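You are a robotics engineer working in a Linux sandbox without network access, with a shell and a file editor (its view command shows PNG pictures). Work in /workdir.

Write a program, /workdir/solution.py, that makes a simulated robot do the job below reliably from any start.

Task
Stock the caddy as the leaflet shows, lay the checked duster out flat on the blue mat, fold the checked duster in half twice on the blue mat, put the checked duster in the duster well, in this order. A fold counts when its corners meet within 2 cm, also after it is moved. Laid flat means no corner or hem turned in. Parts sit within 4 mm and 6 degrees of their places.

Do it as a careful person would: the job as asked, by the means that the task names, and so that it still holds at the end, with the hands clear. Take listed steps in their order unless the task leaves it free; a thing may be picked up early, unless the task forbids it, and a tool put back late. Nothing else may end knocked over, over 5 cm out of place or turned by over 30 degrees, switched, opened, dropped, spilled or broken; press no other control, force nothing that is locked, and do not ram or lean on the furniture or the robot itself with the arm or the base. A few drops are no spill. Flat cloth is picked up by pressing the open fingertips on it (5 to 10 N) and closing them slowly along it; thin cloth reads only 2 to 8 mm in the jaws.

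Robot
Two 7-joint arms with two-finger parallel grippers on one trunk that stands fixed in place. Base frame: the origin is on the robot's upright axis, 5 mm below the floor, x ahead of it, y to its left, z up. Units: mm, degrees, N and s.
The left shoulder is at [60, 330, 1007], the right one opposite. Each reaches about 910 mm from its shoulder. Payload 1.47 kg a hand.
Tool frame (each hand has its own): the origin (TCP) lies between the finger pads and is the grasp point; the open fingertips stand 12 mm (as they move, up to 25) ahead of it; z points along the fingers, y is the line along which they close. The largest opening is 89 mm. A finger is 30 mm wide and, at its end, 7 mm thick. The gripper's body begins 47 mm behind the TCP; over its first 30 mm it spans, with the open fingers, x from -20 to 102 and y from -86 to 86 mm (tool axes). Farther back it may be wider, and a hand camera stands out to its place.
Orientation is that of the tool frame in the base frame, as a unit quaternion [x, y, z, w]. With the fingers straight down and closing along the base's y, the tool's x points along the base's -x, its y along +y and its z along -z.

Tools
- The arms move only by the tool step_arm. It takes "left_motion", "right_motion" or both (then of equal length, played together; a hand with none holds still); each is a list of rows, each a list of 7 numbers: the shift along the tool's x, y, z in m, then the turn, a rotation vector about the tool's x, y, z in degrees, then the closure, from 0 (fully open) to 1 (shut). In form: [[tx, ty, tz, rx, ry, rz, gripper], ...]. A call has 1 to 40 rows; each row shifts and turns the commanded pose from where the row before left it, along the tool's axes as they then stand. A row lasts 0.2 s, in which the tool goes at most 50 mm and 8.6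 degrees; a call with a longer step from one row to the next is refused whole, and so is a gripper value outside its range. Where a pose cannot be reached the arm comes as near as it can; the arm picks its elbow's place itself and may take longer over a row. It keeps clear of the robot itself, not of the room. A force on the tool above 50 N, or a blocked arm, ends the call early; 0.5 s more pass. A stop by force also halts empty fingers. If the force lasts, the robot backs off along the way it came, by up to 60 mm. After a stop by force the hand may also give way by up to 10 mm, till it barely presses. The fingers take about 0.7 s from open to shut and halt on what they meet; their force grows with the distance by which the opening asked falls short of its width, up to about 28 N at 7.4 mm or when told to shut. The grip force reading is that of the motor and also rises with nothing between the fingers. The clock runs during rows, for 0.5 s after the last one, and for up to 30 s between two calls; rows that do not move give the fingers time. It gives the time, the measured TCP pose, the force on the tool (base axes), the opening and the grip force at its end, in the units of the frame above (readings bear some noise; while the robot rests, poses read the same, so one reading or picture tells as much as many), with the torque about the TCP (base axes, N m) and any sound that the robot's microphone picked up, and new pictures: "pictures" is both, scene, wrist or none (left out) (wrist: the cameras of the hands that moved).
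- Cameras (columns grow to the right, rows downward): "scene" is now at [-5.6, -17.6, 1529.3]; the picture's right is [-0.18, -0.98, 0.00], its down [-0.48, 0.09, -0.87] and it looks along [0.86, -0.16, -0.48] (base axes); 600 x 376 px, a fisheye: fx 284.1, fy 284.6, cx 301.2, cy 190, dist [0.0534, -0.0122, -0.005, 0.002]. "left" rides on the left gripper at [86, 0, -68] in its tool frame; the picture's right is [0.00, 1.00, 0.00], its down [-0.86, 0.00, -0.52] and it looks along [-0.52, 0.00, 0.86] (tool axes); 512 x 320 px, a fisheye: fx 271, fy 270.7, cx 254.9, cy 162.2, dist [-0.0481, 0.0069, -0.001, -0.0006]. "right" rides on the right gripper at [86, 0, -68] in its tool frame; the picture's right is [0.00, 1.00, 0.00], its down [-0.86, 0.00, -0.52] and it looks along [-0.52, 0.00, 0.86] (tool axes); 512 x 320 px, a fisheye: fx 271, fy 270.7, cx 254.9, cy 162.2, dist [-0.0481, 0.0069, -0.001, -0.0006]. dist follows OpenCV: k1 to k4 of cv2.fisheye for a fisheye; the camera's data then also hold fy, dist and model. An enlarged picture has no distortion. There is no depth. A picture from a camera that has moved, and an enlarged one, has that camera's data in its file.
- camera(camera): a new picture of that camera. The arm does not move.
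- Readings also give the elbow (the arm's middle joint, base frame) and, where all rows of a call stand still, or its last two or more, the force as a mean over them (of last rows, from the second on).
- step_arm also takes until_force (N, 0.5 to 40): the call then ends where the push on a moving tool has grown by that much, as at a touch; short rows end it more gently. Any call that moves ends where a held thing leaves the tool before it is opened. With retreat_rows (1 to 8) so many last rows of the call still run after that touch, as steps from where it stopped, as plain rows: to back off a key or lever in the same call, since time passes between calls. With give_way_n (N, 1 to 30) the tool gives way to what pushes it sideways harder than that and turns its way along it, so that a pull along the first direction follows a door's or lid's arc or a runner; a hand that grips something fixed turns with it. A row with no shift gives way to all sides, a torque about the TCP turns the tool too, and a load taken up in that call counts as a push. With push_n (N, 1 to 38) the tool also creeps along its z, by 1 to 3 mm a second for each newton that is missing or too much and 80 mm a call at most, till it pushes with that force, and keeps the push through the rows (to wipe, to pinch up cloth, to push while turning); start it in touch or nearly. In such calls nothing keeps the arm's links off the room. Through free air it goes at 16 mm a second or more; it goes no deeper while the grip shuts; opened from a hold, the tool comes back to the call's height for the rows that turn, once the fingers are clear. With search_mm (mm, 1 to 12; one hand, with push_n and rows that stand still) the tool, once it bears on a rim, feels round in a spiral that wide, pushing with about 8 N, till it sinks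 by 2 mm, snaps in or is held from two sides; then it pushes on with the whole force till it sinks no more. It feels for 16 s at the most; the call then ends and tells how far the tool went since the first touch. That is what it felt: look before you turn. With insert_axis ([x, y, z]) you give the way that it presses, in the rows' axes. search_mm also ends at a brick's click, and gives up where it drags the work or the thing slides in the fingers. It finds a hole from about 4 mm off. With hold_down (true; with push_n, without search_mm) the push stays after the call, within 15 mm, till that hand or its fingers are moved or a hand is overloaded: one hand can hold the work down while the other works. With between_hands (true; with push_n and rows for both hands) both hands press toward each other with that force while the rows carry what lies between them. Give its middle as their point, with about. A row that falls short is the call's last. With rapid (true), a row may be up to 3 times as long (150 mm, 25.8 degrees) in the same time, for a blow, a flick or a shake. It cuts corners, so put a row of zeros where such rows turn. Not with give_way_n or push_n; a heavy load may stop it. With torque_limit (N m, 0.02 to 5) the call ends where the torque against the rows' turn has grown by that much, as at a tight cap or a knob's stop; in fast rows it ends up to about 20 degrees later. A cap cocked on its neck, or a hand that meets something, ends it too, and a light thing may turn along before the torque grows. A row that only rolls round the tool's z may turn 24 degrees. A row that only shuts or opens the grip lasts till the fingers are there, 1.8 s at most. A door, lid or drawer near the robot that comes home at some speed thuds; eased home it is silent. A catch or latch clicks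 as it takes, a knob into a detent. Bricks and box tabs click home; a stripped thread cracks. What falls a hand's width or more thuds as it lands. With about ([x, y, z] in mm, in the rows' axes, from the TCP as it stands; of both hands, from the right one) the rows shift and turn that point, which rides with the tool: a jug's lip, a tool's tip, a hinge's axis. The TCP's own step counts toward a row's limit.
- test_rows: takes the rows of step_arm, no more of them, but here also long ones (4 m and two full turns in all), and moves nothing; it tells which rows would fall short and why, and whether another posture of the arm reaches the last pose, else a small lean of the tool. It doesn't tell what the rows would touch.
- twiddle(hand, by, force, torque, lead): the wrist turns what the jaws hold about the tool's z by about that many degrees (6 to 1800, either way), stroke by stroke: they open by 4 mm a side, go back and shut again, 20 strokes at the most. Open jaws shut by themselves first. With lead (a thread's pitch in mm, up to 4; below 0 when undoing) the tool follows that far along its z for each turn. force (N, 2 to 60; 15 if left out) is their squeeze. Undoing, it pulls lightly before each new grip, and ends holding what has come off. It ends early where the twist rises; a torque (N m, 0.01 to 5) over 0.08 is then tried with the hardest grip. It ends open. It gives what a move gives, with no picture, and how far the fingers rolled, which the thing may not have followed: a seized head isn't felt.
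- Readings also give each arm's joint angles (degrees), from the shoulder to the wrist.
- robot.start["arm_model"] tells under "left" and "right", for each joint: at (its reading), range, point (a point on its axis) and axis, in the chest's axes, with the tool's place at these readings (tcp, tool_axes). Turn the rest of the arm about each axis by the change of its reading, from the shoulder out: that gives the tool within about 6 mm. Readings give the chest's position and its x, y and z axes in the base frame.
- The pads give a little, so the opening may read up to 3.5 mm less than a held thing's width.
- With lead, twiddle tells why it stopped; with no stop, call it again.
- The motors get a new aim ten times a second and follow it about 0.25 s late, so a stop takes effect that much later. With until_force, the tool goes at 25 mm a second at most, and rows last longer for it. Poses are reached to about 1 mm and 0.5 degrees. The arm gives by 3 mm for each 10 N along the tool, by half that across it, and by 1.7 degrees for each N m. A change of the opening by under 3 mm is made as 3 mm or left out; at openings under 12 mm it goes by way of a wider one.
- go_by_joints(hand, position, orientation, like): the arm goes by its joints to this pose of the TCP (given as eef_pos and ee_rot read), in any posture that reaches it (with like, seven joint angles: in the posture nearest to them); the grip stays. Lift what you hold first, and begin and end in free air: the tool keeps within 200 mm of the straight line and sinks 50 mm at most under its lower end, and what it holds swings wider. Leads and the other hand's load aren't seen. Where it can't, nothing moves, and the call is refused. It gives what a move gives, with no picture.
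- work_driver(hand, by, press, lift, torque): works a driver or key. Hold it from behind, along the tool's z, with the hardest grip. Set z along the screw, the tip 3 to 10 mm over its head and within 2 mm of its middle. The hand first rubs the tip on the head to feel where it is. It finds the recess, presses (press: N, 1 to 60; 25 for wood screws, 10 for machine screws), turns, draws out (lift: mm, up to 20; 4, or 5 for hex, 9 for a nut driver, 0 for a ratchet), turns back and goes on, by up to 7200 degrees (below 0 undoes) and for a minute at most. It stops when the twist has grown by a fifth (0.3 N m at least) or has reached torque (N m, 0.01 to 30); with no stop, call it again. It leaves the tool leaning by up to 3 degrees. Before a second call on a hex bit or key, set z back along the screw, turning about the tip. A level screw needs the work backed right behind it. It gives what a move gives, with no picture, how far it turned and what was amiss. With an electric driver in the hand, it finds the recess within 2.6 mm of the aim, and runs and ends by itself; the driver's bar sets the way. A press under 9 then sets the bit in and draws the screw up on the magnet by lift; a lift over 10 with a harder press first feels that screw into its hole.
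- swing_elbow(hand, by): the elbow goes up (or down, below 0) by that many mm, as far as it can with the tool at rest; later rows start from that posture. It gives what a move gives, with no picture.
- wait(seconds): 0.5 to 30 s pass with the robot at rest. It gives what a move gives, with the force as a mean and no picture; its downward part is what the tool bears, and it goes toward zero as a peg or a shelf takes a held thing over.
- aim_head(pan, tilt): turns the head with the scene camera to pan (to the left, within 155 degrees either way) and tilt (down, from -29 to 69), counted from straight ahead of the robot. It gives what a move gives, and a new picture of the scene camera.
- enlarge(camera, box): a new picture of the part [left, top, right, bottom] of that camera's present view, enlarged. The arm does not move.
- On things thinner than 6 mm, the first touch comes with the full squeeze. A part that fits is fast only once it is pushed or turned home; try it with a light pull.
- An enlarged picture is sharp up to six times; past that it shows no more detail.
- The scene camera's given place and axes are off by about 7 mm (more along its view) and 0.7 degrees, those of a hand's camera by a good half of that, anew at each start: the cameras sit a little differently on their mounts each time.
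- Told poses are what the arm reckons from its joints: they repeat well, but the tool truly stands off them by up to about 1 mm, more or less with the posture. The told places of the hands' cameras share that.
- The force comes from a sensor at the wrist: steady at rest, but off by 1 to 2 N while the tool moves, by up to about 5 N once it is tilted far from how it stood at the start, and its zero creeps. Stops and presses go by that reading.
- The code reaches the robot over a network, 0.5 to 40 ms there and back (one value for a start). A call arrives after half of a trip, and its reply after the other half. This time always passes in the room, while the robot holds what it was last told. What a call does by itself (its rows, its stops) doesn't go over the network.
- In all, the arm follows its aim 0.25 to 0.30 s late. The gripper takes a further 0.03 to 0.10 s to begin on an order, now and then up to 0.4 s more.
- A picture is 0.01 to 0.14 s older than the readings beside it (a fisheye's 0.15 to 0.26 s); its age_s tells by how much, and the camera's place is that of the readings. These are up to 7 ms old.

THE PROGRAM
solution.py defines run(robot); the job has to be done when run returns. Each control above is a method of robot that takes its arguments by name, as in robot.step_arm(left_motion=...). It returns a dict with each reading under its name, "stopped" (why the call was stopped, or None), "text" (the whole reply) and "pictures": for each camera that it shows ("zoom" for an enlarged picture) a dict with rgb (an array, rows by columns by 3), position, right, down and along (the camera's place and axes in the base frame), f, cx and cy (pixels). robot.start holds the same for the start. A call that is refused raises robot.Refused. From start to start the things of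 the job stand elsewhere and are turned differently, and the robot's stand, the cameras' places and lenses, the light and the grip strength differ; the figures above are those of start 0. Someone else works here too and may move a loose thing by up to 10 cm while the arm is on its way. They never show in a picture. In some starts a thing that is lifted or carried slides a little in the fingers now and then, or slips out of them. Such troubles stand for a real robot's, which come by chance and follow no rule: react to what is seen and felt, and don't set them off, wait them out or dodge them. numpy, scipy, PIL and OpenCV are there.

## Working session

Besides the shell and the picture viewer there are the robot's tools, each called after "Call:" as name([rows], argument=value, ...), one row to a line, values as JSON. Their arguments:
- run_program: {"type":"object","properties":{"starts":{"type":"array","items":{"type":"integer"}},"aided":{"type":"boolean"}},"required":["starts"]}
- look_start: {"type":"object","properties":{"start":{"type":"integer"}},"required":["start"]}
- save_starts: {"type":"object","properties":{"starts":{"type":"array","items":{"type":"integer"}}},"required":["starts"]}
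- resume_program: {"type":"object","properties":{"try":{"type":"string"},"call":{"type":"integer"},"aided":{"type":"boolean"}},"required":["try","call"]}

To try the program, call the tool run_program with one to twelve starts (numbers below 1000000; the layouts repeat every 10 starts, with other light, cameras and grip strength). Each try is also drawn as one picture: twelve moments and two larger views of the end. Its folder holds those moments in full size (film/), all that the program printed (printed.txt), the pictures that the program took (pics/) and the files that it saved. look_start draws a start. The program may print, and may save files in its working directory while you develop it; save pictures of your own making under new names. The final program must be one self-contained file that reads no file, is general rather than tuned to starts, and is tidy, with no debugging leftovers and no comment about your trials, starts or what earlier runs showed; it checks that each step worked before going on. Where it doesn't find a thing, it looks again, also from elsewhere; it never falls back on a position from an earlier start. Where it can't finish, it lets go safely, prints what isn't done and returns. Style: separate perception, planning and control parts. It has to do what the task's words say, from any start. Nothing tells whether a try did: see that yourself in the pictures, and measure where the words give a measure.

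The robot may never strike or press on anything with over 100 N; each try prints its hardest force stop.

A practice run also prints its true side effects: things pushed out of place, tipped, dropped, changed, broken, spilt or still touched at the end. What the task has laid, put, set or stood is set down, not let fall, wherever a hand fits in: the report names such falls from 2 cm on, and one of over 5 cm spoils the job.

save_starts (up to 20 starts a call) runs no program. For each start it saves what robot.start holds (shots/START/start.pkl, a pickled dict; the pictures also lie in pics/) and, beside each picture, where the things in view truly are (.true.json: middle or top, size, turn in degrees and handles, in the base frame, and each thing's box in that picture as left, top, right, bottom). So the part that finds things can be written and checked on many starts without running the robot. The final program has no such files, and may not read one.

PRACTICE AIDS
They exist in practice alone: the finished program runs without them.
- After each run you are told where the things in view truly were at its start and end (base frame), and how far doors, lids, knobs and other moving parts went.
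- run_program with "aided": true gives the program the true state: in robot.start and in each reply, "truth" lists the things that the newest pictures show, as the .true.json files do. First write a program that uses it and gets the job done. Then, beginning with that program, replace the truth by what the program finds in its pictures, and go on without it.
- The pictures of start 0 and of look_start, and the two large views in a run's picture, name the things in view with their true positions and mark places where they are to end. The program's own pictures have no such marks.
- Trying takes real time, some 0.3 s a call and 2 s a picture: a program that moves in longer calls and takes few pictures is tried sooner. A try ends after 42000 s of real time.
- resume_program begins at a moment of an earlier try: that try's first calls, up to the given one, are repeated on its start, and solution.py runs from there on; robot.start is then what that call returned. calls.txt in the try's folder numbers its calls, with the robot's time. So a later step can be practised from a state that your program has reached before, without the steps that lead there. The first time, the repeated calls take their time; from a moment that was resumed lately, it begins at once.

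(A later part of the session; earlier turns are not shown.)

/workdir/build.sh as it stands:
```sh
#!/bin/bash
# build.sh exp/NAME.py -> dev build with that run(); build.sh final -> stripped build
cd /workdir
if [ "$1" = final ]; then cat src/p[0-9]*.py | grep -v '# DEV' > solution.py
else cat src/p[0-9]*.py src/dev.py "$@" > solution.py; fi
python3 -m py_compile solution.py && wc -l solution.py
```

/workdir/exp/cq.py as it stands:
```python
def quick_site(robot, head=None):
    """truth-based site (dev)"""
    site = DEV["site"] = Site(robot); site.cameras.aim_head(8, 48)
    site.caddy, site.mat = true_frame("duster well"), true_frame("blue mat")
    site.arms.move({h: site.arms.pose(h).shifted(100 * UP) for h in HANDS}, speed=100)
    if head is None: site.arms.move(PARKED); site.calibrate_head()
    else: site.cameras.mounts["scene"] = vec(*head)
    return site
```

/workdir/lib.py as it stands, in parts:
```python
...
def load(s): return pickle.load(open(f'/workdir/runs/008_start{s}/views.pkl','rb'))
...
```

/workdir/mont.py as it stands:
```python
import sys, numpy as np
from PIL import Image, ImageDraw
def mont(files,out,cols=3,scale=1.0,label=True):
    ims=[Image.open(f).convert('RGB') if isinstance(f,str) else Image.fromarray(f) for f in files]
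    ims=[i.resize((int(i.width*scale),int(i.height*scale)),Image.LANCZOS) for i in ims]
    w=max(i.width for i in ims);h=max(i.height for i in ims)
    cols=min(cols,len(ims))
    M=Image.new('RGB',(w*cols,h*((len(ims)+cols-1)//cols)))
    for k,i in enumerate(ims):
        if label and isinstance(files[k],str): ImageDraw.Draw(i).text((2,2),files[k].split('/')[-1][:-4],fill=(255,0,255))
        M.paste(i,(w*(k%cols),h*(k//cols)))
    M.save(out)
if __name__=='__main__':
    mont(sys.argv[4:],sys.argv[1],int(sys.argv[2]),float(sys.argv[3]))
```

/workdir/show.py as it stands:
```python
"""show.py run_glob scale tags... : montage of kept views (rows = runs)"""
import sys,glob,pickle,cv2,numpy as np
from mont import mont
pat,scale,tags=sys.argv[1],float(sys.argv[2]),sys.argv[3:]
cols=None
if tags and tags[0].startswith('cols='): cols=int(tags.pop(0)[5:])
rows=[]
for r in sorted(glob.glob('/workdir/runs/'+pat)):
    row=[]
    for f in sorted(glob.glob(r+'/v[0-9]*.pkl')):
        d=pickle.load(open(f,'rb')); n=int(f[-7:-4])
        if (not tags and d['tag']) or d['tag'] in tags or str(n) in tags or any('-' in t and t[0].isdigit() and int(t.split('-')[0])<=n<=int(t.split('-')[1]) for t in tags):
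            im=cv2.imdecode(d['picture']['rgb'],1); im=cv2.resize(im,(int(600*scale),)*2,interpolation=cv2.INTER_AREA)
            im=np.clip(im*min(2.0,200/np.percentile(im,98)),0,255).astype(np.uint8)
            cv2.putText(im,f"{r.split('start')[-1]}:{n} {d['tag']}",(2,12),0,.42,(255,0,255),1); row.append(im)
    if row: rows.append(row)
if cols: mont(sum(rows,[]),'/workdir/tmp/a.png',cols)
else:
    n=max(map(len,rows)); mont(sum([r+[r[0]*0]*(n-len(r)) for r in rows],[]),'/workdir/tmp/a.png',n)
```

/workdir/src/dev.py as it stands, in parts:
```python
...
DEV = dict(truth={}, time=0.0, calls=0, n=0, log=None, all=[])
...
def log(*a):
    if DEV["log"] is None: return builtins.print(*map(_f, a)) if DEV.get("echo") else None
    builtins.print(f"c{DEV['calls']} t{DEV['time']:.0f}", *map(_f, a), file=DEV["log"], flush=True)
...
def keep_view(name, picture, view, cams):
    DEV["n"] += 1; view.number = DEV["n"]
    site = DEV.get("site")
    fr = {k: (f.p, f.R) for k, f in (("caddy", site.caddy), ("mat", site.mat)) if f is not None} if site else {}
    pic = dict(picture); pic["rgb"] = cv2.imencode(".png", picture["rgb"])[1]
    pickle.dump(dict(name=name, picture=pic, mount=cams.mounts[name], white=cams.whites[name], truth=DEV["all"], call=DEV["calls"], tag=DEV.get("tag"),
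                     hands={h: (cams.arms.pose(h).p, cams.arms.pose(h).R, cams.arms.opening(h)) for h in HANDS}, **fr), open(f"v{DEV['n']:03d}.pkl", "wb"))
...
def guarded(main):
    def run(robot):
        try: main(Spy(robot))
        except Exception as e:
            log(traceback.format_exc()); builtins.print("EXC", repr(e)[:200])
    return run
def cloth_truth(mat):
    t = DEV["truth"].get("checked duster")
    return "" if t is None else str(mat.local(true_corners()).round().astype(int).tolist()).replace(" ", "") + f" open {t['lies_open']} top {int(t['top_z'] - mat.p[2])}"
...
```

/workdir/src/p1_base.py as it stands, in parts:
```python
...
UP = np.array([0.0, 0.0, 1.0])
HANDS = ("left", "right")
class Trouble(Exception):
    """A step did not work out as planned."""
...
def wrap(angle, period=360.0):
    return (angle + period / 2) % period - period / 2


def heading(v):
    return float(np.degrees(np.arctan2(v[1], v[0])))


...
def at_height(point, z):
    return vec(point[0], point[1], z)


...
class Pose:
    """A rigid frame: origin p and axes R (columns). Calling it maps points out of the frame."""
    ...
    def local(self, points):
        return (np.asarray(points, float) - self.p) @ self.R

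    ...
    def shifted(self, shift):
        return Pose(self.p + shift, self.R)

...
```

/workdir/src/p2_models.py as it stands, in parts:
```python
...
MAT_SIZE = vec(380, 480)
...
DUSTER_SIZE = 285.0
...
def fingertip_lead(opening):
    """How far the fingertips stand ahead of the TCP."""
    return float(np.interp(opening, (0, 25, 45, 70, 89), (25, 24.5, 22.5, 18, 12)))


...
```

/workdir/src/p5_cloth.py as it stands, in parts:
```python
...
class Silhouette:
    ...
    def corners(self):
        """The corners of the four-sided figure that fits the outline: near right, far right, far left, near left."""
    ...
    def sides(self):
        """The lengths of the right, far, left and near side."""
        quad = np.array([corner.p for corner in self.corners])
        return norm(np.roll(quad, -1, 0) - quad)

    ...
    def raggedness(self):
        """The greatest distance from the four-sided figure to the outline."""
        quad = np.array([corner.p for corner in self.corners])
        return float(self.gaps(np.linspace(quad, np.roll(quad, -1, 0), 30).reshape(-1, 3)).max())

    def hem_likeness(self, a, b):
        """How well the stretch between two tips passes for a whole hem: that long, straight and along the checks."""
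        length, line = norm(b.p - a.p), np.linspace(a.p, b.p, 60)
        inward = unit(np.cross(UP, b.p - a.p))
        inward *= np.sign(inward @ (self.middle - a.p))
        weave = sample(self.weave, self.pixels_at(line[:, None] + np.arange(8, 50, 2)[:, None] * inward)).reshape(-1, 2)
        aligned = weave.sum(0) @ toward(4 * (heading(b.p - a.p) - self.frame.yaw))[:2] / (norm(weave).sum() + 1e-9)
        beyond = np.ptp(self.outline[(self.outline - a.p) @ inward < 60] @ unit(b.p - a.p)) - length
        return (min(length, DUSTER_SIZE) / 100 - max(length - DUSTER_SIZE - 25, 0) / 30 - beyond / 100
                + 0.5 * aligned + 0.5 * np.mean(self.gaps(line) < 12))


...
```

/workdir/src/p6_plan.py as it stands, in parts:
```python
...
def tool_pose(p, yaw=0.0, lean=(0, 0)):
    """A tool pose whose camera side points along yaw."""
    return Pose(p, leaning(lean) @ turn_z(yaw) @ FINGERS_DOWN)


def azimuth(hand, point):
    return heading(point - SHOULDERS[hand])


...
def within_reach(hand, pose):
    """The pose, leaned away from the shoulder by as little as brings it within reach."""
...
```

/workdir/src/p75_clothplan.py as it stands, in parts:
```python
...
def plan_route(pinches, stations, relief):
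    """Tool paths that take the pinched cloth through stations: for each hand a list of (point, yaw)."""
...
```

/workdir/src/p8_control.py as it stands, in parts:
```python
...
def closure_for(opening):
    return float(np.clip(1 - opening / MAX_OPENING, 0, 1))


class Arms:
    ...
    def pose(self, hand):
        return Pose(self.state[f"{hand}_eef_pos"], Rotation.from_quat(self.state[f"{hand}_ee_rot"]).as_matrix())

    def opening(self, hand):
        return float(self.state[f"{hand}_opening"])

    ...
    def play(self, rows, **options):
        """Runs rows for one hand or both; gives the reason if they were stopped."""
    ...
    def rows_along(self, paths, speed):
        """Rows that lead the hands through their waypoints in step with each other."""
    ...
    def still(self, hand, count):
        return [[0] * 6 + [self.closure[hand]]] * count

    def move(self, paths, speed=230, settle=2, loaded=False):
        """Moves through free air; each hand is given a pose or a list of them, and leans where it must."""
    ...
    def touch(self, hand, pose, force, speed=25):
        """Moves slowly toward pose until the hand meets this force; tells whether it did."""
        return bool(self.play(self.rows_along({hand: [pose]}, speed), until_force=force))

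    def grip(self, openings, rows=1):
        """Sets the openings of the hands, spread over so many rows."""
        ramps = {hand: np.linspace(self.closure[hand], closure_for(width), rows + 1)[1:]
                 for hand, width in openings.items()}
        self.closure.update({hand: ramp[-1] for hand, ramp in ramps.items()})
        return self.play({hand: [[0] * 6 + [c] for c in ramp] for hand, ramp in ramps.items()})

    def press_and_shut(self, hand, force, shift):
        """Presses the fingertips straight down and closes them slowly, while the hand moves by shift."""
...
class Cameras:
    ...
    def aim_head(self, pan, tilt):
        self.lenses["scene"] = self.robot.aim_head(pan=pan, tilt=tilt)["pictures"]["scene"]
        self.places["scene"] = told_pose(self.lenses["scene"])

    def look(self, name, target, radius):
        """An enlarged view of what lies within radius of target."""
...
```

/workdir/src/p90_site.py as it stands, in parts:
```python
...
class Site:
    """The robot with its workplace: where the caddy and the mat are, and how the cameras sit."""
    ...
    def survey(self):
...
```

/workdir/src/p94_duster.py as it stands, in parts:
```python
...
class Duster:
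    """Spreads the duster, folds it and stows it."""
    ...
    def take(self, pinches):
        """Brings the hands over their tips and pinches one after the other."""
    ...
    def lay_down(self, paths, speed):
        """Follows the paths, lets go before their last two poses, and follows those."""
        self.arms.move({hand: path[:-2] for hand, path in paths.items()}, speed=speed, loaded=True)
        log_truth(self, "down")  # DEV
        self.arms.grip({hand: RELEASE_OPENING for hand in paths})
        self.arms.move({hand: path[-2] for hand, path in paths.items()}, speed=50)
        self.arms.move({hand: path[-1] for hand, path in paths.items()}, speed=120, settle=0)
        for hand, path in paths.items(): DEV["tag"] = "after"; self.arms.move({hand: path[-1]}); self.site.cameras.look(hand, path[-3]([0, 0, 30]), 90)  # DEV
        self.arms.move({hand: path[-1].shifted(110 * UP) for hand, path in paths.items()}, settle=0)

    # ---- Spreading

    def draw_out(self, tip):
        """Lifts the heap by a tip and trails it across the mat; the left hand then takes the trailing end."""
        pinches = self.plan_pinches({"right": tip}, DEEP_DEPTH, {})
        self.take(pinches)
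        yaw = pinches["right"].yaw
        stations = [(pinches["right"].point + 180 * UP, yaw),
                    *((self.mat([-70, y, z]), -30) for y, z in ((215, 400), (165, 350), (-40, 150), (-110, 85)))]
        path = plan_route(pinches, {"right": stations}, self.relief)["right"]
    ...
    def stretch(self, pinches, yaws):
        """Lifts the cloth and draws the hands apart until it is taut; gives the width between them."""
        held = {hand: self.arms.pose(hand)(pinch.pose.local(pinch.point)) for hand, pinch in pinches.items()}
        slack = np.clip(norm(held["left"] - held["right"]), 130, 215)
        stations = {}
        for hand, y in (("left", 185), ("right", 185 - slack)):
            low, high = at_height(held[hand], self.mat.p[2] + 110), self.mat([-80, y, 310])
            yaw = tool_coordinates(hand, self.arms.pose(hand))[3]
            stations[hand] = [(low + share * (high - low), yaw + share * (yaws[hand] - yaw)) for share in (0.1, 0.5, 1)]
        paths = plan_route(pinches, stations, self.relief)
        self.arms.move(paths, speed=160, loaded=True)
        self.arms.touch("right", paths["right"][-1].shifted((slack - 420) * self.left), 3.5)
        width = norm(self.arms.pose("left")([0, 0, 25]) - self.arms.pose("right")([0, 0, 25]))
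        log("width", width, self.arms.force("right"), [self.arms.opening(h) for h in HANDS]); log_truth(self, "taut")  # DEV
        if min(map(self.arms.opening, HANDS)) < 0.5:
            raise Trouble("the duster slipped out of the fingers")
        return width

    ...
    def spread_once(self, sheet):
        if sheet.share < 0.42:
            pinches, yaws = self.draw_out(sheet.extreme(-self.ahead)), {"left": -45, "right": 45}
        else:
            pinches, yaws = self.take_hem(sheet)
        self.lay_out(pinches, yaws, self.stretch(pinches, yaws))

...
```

View /workdir/tmp/a.png

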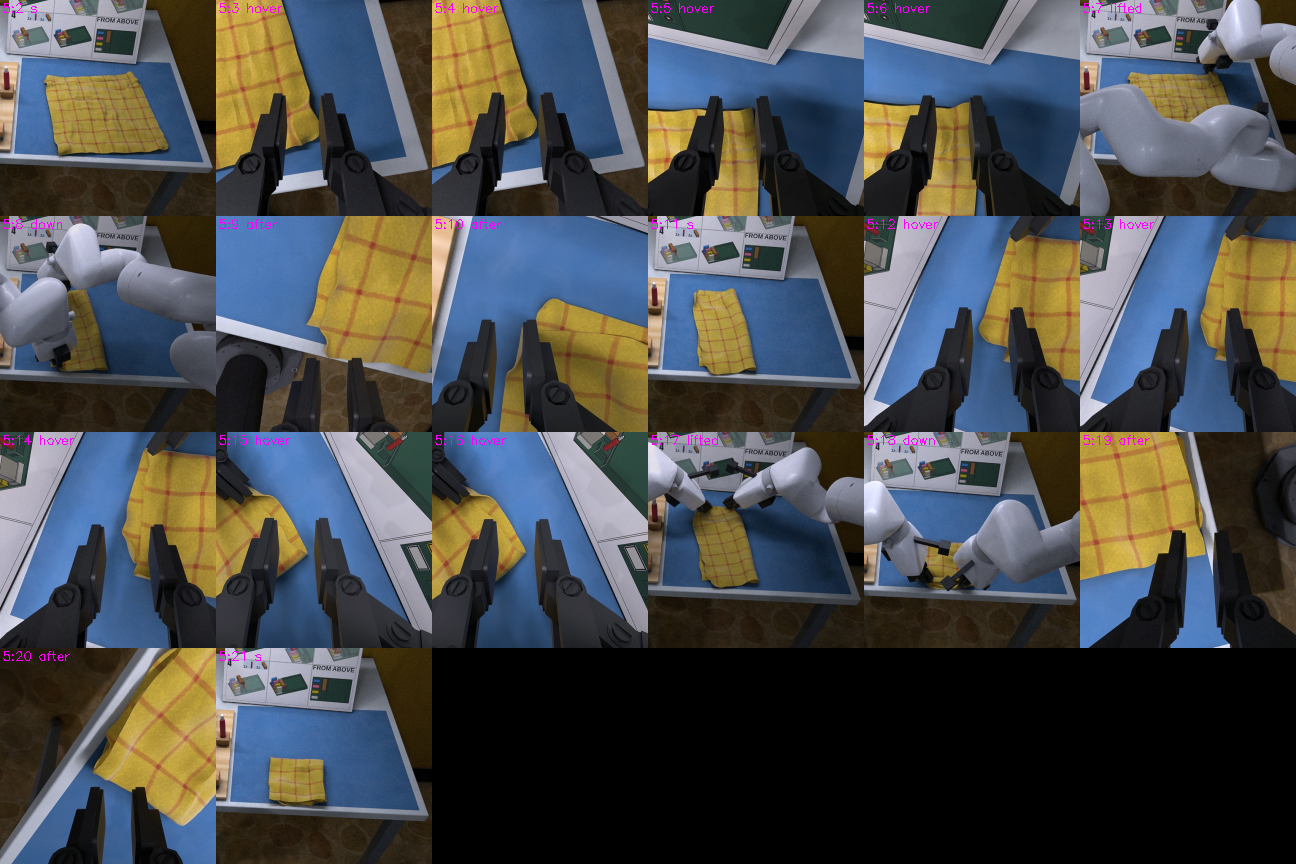

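```bash
cd /workdir
cat > exp/g1.py <<'E'
def grab(D, hand, at, way, opening, force=8, shift=0.0, lift=45, roll=0, tag=""):
    """fingers centred on at, closing along way; shift=1: the finger on the +way side stands still"""
    A = D.arms; yaw = azimuth(hand, at) + wrap(heading(way) + 90 - azimuth(hand, at), 180)
    P = tool_pose(at_height(at, D.mat.p[2] + fingertip_lead(opening)), yaw, roll * way[:2])
    A.closure[hand] = closure_for(opening)
    A.move({hand: [P.shifted(120 * UP), P.shifted(50 * UP)]}, settle=0); A.move({hand: P.shifted(18 * UP)}, speed=80, settle=1)
    A.touch(hand, P.shifted(-10 * UP), 3, speed=12); z0 = A.pose(hand).p[2] - P.p[2]
    DEV["tag"] = tag; D.site.cameras.look(hand, at, 70)
    A.press_and_shut(hand, force, shift * opening / 2 * way); Q = A.pose(hand); op = A.opening(hand)
    A.play(A.rows_along({hand: [Q.shifted(lift * UP)]}, 60)); A.play({hand: A.still(hand, 2)})
    D.site.cameras.look(hand, Q.p, 90); D.site.cameras.look("right", Q.p, 110)
    log("GRAB", tag, "touch", z0, "op", op, A.opening(hand), D.mat.local(A.pose(hand)([0, 0, 25])), cloth_truth(D.mat))
    return Q
def drop(D, hand, Q, opening):
    A = D.arms
    A.play(A.rows_along({hand: [Q.shifted(4 * UP)]}, 60)); A.grip({hand: opening}, 4); A.move({hand: Q.shifted(100 * UP)}, speed=100)
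    DEV["tag"] = "dropped"; D.site.cameras.look("right", Q.p, 110); log("   after", cloth_truth(D.mat))
def main(robot):
    site = quick_site(robot, (5.6, .4, 2.3, -.7, -.4, 0)); D = Duster(site); S = D.look(); c = S.corners
    D.arms.move({"right": tool_pose(S.middle + [60, -190, 70], 90, (0, 60))})
    drop(D, "left", grab(D, "left", S.middle, D.left, 45, tag="mid"), 45)
    S = D.look(["left"]); c = S.corners[3]
    drop(D, "left", grab(D, "left", c.p + 24 * c.inward, np.cross(UP, c.inward), 85, tag="straddle", lift=90), 60)
    S = D.look(["left"]); c = S.corners[3]
    drop(D, "left", grab(D, "left", c.p + 18 * c.inward, c.inward, 60, shift=1, roll=-5, tag="diag", lift=90), 30)
    D.look()
run = guarded(main)
E
./build.sh exp/cq.py exp/g1.py
```

```text
1622 solution.py
```

Call:
resume_program(try="029_start5", call=231, aided=true)

```text
start 5: the program ran to its end; ended at 539 s after 54 calls; force stops 0; side effects: none; picture: runs/030_start5/film.png
truly, at the start (base frame, mm): chalk carton middle [503.0, 570.0, 793.0], turned -85.0 degrees; chalk carton middle [510.0, 482.0, 793.0], turned -85.0 degrees; chalk carton middle [518.0, 395.0, 793.0], turned -85.0 degrees; chalk carton middle [525.0, 307.0, 793.0], turned -85.0 degrees; board rubber middle [534.0, 188.0, 768.0], turned 5.0 degrees; chalk holder middle [691.0, 150.0, 802.0], turned -85.0 degrees; checked duster middle [763.0, -131.0, 754.0], its own corners [[708.0, -100.0, 740.0], [682.0, -174.0, 755.0], [863.0, -171.0, 740.0], [773.0, -61.0, 740.0]], 29% lying open; blue mat top [700.0, -124.0, 739.0], turned -85.0 degrees; duster well top [698.0, 306.0, 755.0], turned -85.0 degrees; caddy kit board middle [645.0, 373.0, 757.0], turned -85.0 degrees; blackboard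 caddy middle [693.0, 377.0, 768.0], turned -85.0 degrees
truly, at the end (base frame, mm): chalk carton middle [503.0, 570.0, 793.0], turned -85.0 degrees; chalk carton middle [510.0, 482.0, 793.0], turned -85.0 degrees; chalk carton middle [518.0, 395.0, 793.0], turned -85.0 degrees; chalk carton middle [525.0, 307.0, 793.0], turned -85.0 degrees; board rubber middle [534.0, 188.0, 768.0], turned 5.0 degrees; chalk holder middle [691.0, 150.0, 802.0], turned -85.0 degrees; checked duster middle [552.0, -50.0, 748.0], its own corners [[475.0, -6.0, 739.0], [490.0, -22.0, 748.0], [492.0, -35.0, 763.0], [507.0, -15.0, 766.0]], 25% lying open; blue mat top [700.0, -124.0, 739.0], turned -85.0 degrees; duster well top [698.0, 306.0, 755.0], turned -85.0 degrees; caddy kit board middle [645.0, 373.0, 757.0], turned -85.0 degrees; blackboard caddy middle [693.0, 377.0, 768.0], turned -85.0 degrees
```

```bash
cd /workdir; cat > lg.sh <<'E'
#!/bin/bash
for d in /workdir/runs/$1*; do echo "== ${d##*/}"; grep -v ' off .*\[\]$' $d/log.txt | grep -v '^    ' | grep -Ev "${2:-zzzz}" | cut -c1-${3:-230}; done
E
chmod +x lg.sh; ./lg.sh 030;  python3 show.py '030*' .36 cols=5 3-30
```

```text
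== 030_start5
c6 t448 LOOK 1 share 0.27 [152 148 157 143] rag 17 | [[-168,141,1],[-185,122,10],[-181,99,3],[-187,142,12]] open 0.26 top 28
c6 t448 foot 180.00 112 114.41
c8 t449 LOOK 2 share 0.27 [152 148 157 143] rag 17 | [[-168,141,1],[-185,122,10],[-181,99,3],[-187,142,12]] open 0.26 top 28
c18 t472 GRAB mid touch 5.30 op 2.40 2.40 [-108.7   63.9   42.9] [[-170,138,1],[-185,117,14],[-182,94,7],[-173,124,12]] open 0.23 top 61
c22 t478    after [[-171,138,1],[-185,118,13],[-184,99,5],[-183,136,9]] open 0.25 top 25
c24 t481 LOOK 7 share 0.27 [151 144 164 141] rag 22 | [[-171,138,1],[-185,118,13],[-184,99,5],[-183,136,9]] open 0.25 top 25
c33 t503 GRAB straddle touch 0.64 op 4.30 4.30 [-178.1  120.1   85.4] [[-177,120,87],[-183,125,98],[-175,116,99],[-184,127,114]] open 0.15 top 129
c37 t509    after [[-184,118,1],[-200,111,8],[-187,102,11],[-189,134,22]] open 0.24 top 35
c39 t512 LOOK 12 share 0.24 [153 154 142 121] rag 9 | [[-184,118,1],[-200,111,8],[-187,102,11],[-189,134,22]] open 0.24 top 35
c48 t529 GRAB diag touch 8.60 op 4.30 4.10 [-145.8   92.6   89. ] [[-214,134,-1],[-167,89,108],[-156,77,112],[-139,98,122]] open 0.23 top 134
c52 t534    after [[-214,137,0],[-200,120,9],[-199,107,24],[-183,125,27]] open 0.25 top 37
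c54 t539 LOOK 17 share 0.25 [159 147 130 150] rag 14 | [[-214,137,0],[-200,120,9],[-199,107,24],[-183,125,27]] open 0.25 top 37
```

View /workdir/tmp/a.png

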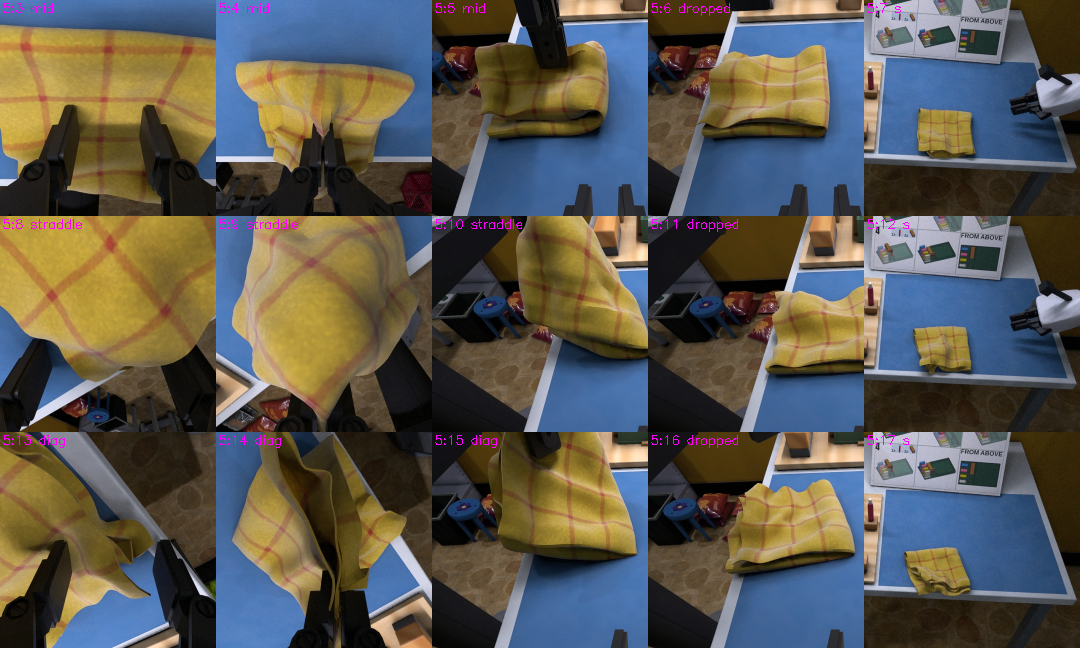

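```bash
cd /workdir
python3 - <<'E'
s=open('src/p94_duster.py').read()
s=s.replace('''        for hand, path in paths.items(): DEV["tag"] = "after"; self.arms.move({hand: path[-1]}); self.site.cameras.look(hand, path[-3]([0, 0, 30]), 90)  # DEV
''','')
s=s.replace('''    # ---- Spreading
''','''    def let_go(self):
        """Lowers whatever the hands still hold onto the mat, opens them and raises them."""
        arms = self.arms
        arms.aims.clear()
        holding = [hand for hand in HANDS if arms.closure[hand] == 1 and arms.opening(hand) > 0.5]
        if holding:
            places = self.mat.local([arms.pose(hand).p for hand in holding])
            places = self.mat(np.clip(places, [-120, -200, 0], [self.far_hem, 200, 35]))
            over = {hand: Pose(at_height(place, arms.pose(hand).p[2]), arms.pose(hand).R) for hand, place in zip(holding, places)}
            arms.play(arms.rows_along({hand: [within_reach(hand, pose) for pose in (over[hand], Pose(place, over[hand].R))]
                                       for hand, place in zip(holding, places)}, 80))
        arms.grip({hand: 30 for hand in HANDS})
        arms.play(arms.rows_along({hand: [Pose(at_height(arms.pose(hand).p, self.mat.p[2] + 250), arms.pose(hand).R)]
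                                   for hand in HANDS}, 120))

    # ---- Spreading

    def spread(self):
        for _ in range(10):
            sheet = self.look()
            if sheet.lies_flat() and self.is_placed(sheet):
                return
            try:
                self.spread_once(sheet)
            except Trouble:
                log("TROUBLE", traceback.format_exc().splitlines()[-1])  # DEV
                self.let_go()
        raise Trouble("the duster does not lie flat")

    def is_placed(self, sheet):
        """Whether the flat duster lies within the mat, square enough to it for the folds."""
        corners = self.mat.local([corner.p for corner in sheet.corners])
        return np.all(np.abs(corners[:, :2]) < MAT_SIZE / 2 + 3) and abs(heading(corners[2] - corners[3])) < 15
''')
s=s.replace('''        paths = plan_route(pinches, stations, self.relief)
        self.take(pinches)
        self.lay_down(paths, 90)''','''        paths = plan_route(pinches, stations, self.relief)
        self.take(pinches)
        self.lay_down(paths, 90)''')
open('src/p94_duster.py','w').write(s)
s=open('src/p5_cloth.py').read()
s=s.replace('''    def hem_likeness(''','''    def lies_flat(self):
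        """A turned-in corner leaves a notch in the outline, and a turned-in hem shortens two sides."""
        return self.share > 0.95 and self.sides().min() > DUSTER_SIZE - 12 and self.raggedness() < 14

    def hem_likeness(''')
open('src/p5_cloth.py','w').write(s)
E
cat > mksite.py <<'E'
import sys,glob,pickle,numpy as np
m={};w={}
for f in sorted(glob.glob(f'/workdir/runs/{sys.argv[1]}/v*.pkl')):
    d=pickle.load(open(f,'rb')); m[d['name']]=np.array(d['mount']).tolist(); w[d['name']]=np.array(d['white']).tolist()
    if 'mounts' in d: m={k:np.array(v).tolist() for k,v in d['mounts'].items()}
open('/workdir/tmp/site.py','w').write(f'''def resume_site(robot):
    site = DEV["site"] = Site(robot); site.cameras.aim_head(8, 48)
    site.caddy, site.mat = Pose{tuple(a.tolist() for a in d['caddy'])}, Pose{tuple(a.tolist() for a in d['mat'])}
    site.cameras.mounts = {{k: np.array(v) for k, v in {m}.items()}}; site.cameras.whites = {{k: np.array(v) for k, v in {w}.items()}}
    return site
''')
E
sed -i 's/mount=cams.mounts\[name\],/mount=cams.mounts[name], mounts=cams.mounts,/' src/dev.py
cat > exp/s1.py <<'E'
def main(robot):
    site = DEV["site"] = Site(robot); site.survey(); D = Duster(site); D.spread()
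run = guarded(main)
E
./build.sh exp/s1.py
```

```text
1625 solution.py
```

Call:
run_program(starts=[4,5,7,9], aided=true)

```text
start 4: the program ran to its end; ended at 215 s after 112 calls; force stops 0; side effects: none; picture: runs/031_start4/film.png
truly, at the start (base frame, mm): chalk carton middle [520.0, 564.0, 801.0], turned 79.0 degrees; chalk carton middle [561.0, 451.0, 801.0], turned -90.0 degrees; chalk carton middle [553.0, 174.0, 801.0], turned 165.0 degrees; chalk carton middle [562.0, 275.0, 801.0], turned -90.0 degrees; board rubber middle [626.0, 75.0, 776.0], turned 177.0 degrees; chalk holder middle [716.0, 105.0, 810.0], turned -90.0 degrees; checked duster middle [763.0, -196.0, 764.0], its own corners [[747.0, -144.0, 748.0], [671.0, -176.0, 763.0], [808.0, -312.0, 748.0], [799.0, -149.0, 753.0]], 29% lying open; blue mat top [705.0, -169.0, 747.0], turned -90.0 degrees; duster well top [735.0, 260.0, 763.0], turned -90.0 degrees
truly, at the end (base frame, mm): chalk carton middle [520.0, 564.0, 801.0], turned 79.0 degrees; chalk carton middle [561.0, 451.0, 801.0], turned -90.0 degrees; chalk carton middle [553.0, 174.0, 801.0], turned 165.0 degrees; chalk carton middle [562.0, 275.0, 801.0], turned -90.0 degrees; board rubber middle [626.0, 75.0, 776.0], turned 177.0 degrees; chalk holder middle [716.0, 105.0, 810.0], turned -90.0 degrees; checked duster middle [650.0, -189.0, 768.0], its own corners [[609.0, -110.0, 776.0], [742.0, -104.0, 764.0], [690.0, -340.0, 784.0], [649.0, -105.0, 761.0]], 33% lying open; blue mat top [705.0, -169.0, 747.0], turned -90.0 degrees; duster well top [735.0, 260.0, 763.0], turned -90.0 degrees; caddy kit board middle [687.0, 331.0, 765.0], turned -90.0 degrees; blackboard caddy middle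 [735.0, 331.0, 776.0], turned -90.0 degrees; blackboard set leaflet middle [1027.0, -139.0, 880.0], turned -80.0 degrees
EXC Trouble('the duster does not lie flat')

start 5: the program ran to its end; ended at 447 s after 209 calls; force stops 0; side effects: none; picture: runs/031_start5/film.png
truly, at the start (base frame, mm): chalk carton middle [503.0, 570.0, 793.0], turned -85.0 degrees; chalk carton middle [510.0, 482.0, 793.0], turned -85.0 degrees; chalk carton middle [518.0, 395.0, 793.0], turned -85.0 degrees; chalk carton middle [525.0, 307.0, 793.0], turned -85.0 degrees; board rubber middle [534.0, 188.0, 768.0], turned 5.0 degrees; chalk holder middle [691.0, 150.0, 802.0], turned -85.0 degrees; checked duster middle [763.0, -131.0, 754.0], its own corners [[708.0, -100.0, 740.0], [682.0, -174.0, 755.0], [863.0, -171.0, 740.0], [773.0, -61.0, 740.0]], 29% lying open; blue mat top [700.0, -124.0, 739.0], turned -85.0 degrees; duster well top [698.0, 306.0, 755.0], turned -85.0 degrees; caddy kit board middle [645.0, 373.0, 757.0], turned -85.0 degrees; blackboard caddy middle [693.0, 377.0, 768.0], turned -85.0 degrees
truly, at the end (base frame, mm): chalk carton middle [503.0, 570.0, 793.0], turned -85.0 degrees; chalk carton middle [511.0, 482.0, 793.0], turned -85.0 degrees; chalk carton middle [518.0, 395.0, 793.0], turned -85.0 degrees; chalk carton middle [525.0, 307.0, 793.0], turned -85.0 degrees; board rubber middle [534.0, 188.0, 768.0], turned 5.0 degrees; chalk holder middle [691.0, 150.0, 802.0], turned -85.0 degrees; checked duster middle [682.0, -165.0, 742.0], its own corners [[544.0, -309.0, 740.0], [826.0, -300.0, 745.0], [816.0, -14.0, 748.0], [544.0, -32.0, 742.0]], 94% lying open; blue mat top [700.0, -124.0, 739.0], turned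 -85.0 degrees; duster well top [698.0, 306.0, 755.0], turned -85.0 degrees; blackboard set leaflet middle [977.0, -27.0, 872.0], turned -90.0 degrees; school t-shirt middle [937.0, 341.0, 774.0], its own corners (two of the hem, then the upper outer ends) [[856.0, 339.0, 741.0], [930.0, 363.0, 740.0], [961.0, 244.0, 740.0], [871.0, 409.0, 742.0]], the middle of its top edge [1033.0, 296.0, 741.0], 17% lying open
EXC Trouble('the duster does not lie flat')

start 7: the program ran to its end; ended at 392 s after 196 calls; force stops 0; side effects: none; picture: runs/031_start7/film.png
truly, at the start (base frame, mm): chalk carton middle [525.0, 593.0, 785.0], turned -86.0 degrees; chalk carton middle [531.0, 505.0, 785.0], turned -86.0 degrees; chalk carton middle [538.0, 418.0, 785.0], turned -86.0 degrees; chalk carton middle [557.0, 206.0, 785.0], turned 16.0 degrees; board rubber middle [623.0, 126.0, 758.0], turned 132.0 degrees; chalk holder middle [710.0, 172.0, 795.0], turned -86.0 degrees; checked duster middle [705.0, -111.0, 749.0], its own corners [[679.0, -59.0, 733.0], [618.0, -80.0, 740.0], [744.0, -180.0, 733.0], [738.0, -51.0, 739.0]], 26% lying open; blue mat top [719.0, -102.0, 732.0], turned -86.0 degrees; duster well top [719.0, 328.0, 748.0], turned -86.0 degrees; caddy kit board middle [665.0, 395.0, 749.0], turned -86.0 degrees
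truly, at the end (base frame, mm): chalk carton middle [525.0, 593.0, 785.0], turned -86.0 degrees; chalk carton middle [531.0, 505.0, 785.0], turned -86.0 degrees; chalk carton middle [538.0, 418.0, 785.0], turned -86.0 degrees; chalk carton middle [557.0, 206.0, 785.0], turned 16.0 degrees; board rubber middle [623.0, 126.0, 758.0], turned 132.0 degrees; chalk holder middle [710.0, 172.0, 795.0], turned -86.0 degrees; checked duster middle [705.0, -152.0, 733.0], its own corners [[821.0, -24.0, 745.0], [850.0, -295.0, 739.0], [561.0, -289.0, 733.0], [569.0, -10.0, 733.0]], 96% lying open; blue mat top [719.0, -102.0, 732.0], turned -86.0 degrees; duster well top [719.0, 328.0, 748.0], turned -86.0 degrees; caddy kit board middle [665.0, 395.0, 749.0], turned -86.0 degrees

start 9: the program ran to its end; ended at 429 s after 209 calls; force stops 0; side effects: none; picture: runs/031_start9/film.png
truly, at the start (base frame, mm): chalk carton middle [485.0, 726.0, 747.0], turned 35.0 degrees; chalk carton middle [528.0, 544.0, 789.0], turned -86.0 degrees; chalk carton middle [535.0, 456.0, 789.0], turned -86.0 degrees; chalk carton middle [541.0, 368.0, 789.0], turned -86.0 degrees; board rubber middle [581.0, 165.0, 762.0], turned 116.0 degrees; chalk holder middle [707.0, 210.0, 798.0], turned -86.0 degrees; checked duster middle [790.0, -103.0, 752.0], its own corners [[773.0, -45.0, 736.0], [697.0, -81.0, 742.0], [850.0, -187.0, 736.0], [838.0, -42.0, 736.0]], 30% lying open; blue mat top [714.0, -64.0, 735.0], turned -86.0 degrees; duster well top [715.0, 366.0, 751.0], turned -86.0 degrees; caddy kit board middle [662.0, 434.0, 753.0], turned -86.0 degrees
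truly, at the end (base frame, mm): chalk carton middle [485.0, 726.0, 747.0], turned 35.0 degrees; chalk carton middle [528.0, 544.0, 789.0], turned -86.0 degrees; chalk carton middle [535.0, 456.0, 789.0], turned -86.0 degrees; chalk carton middle [541.0, 368.0, 789.0], turned -86.0 degrees; board rubber middle [581.0, 165.0, 762.0], turned 116.0 degrees; chalk holder middle [707.0, 210.0, 798.0], turned -86.0 degrees; checked duster middle [697.0, -134.0, 737.0], its own corners [[821.0, 10.0, 754.0], [835.0, -250.0, 745.0], [561.0, -282.0, 736.0], [560.0, -11.0, 738.0]], 96% lying open; blue mat top [714.0, -64.0, 735.0], turned -86.0 degrees; duster well top [715.0, 366.0, 751.0], turned -86.0 degrees; caddy kit board middle [662.0, 434.0, 753.0], turned -86.0 degrees
```

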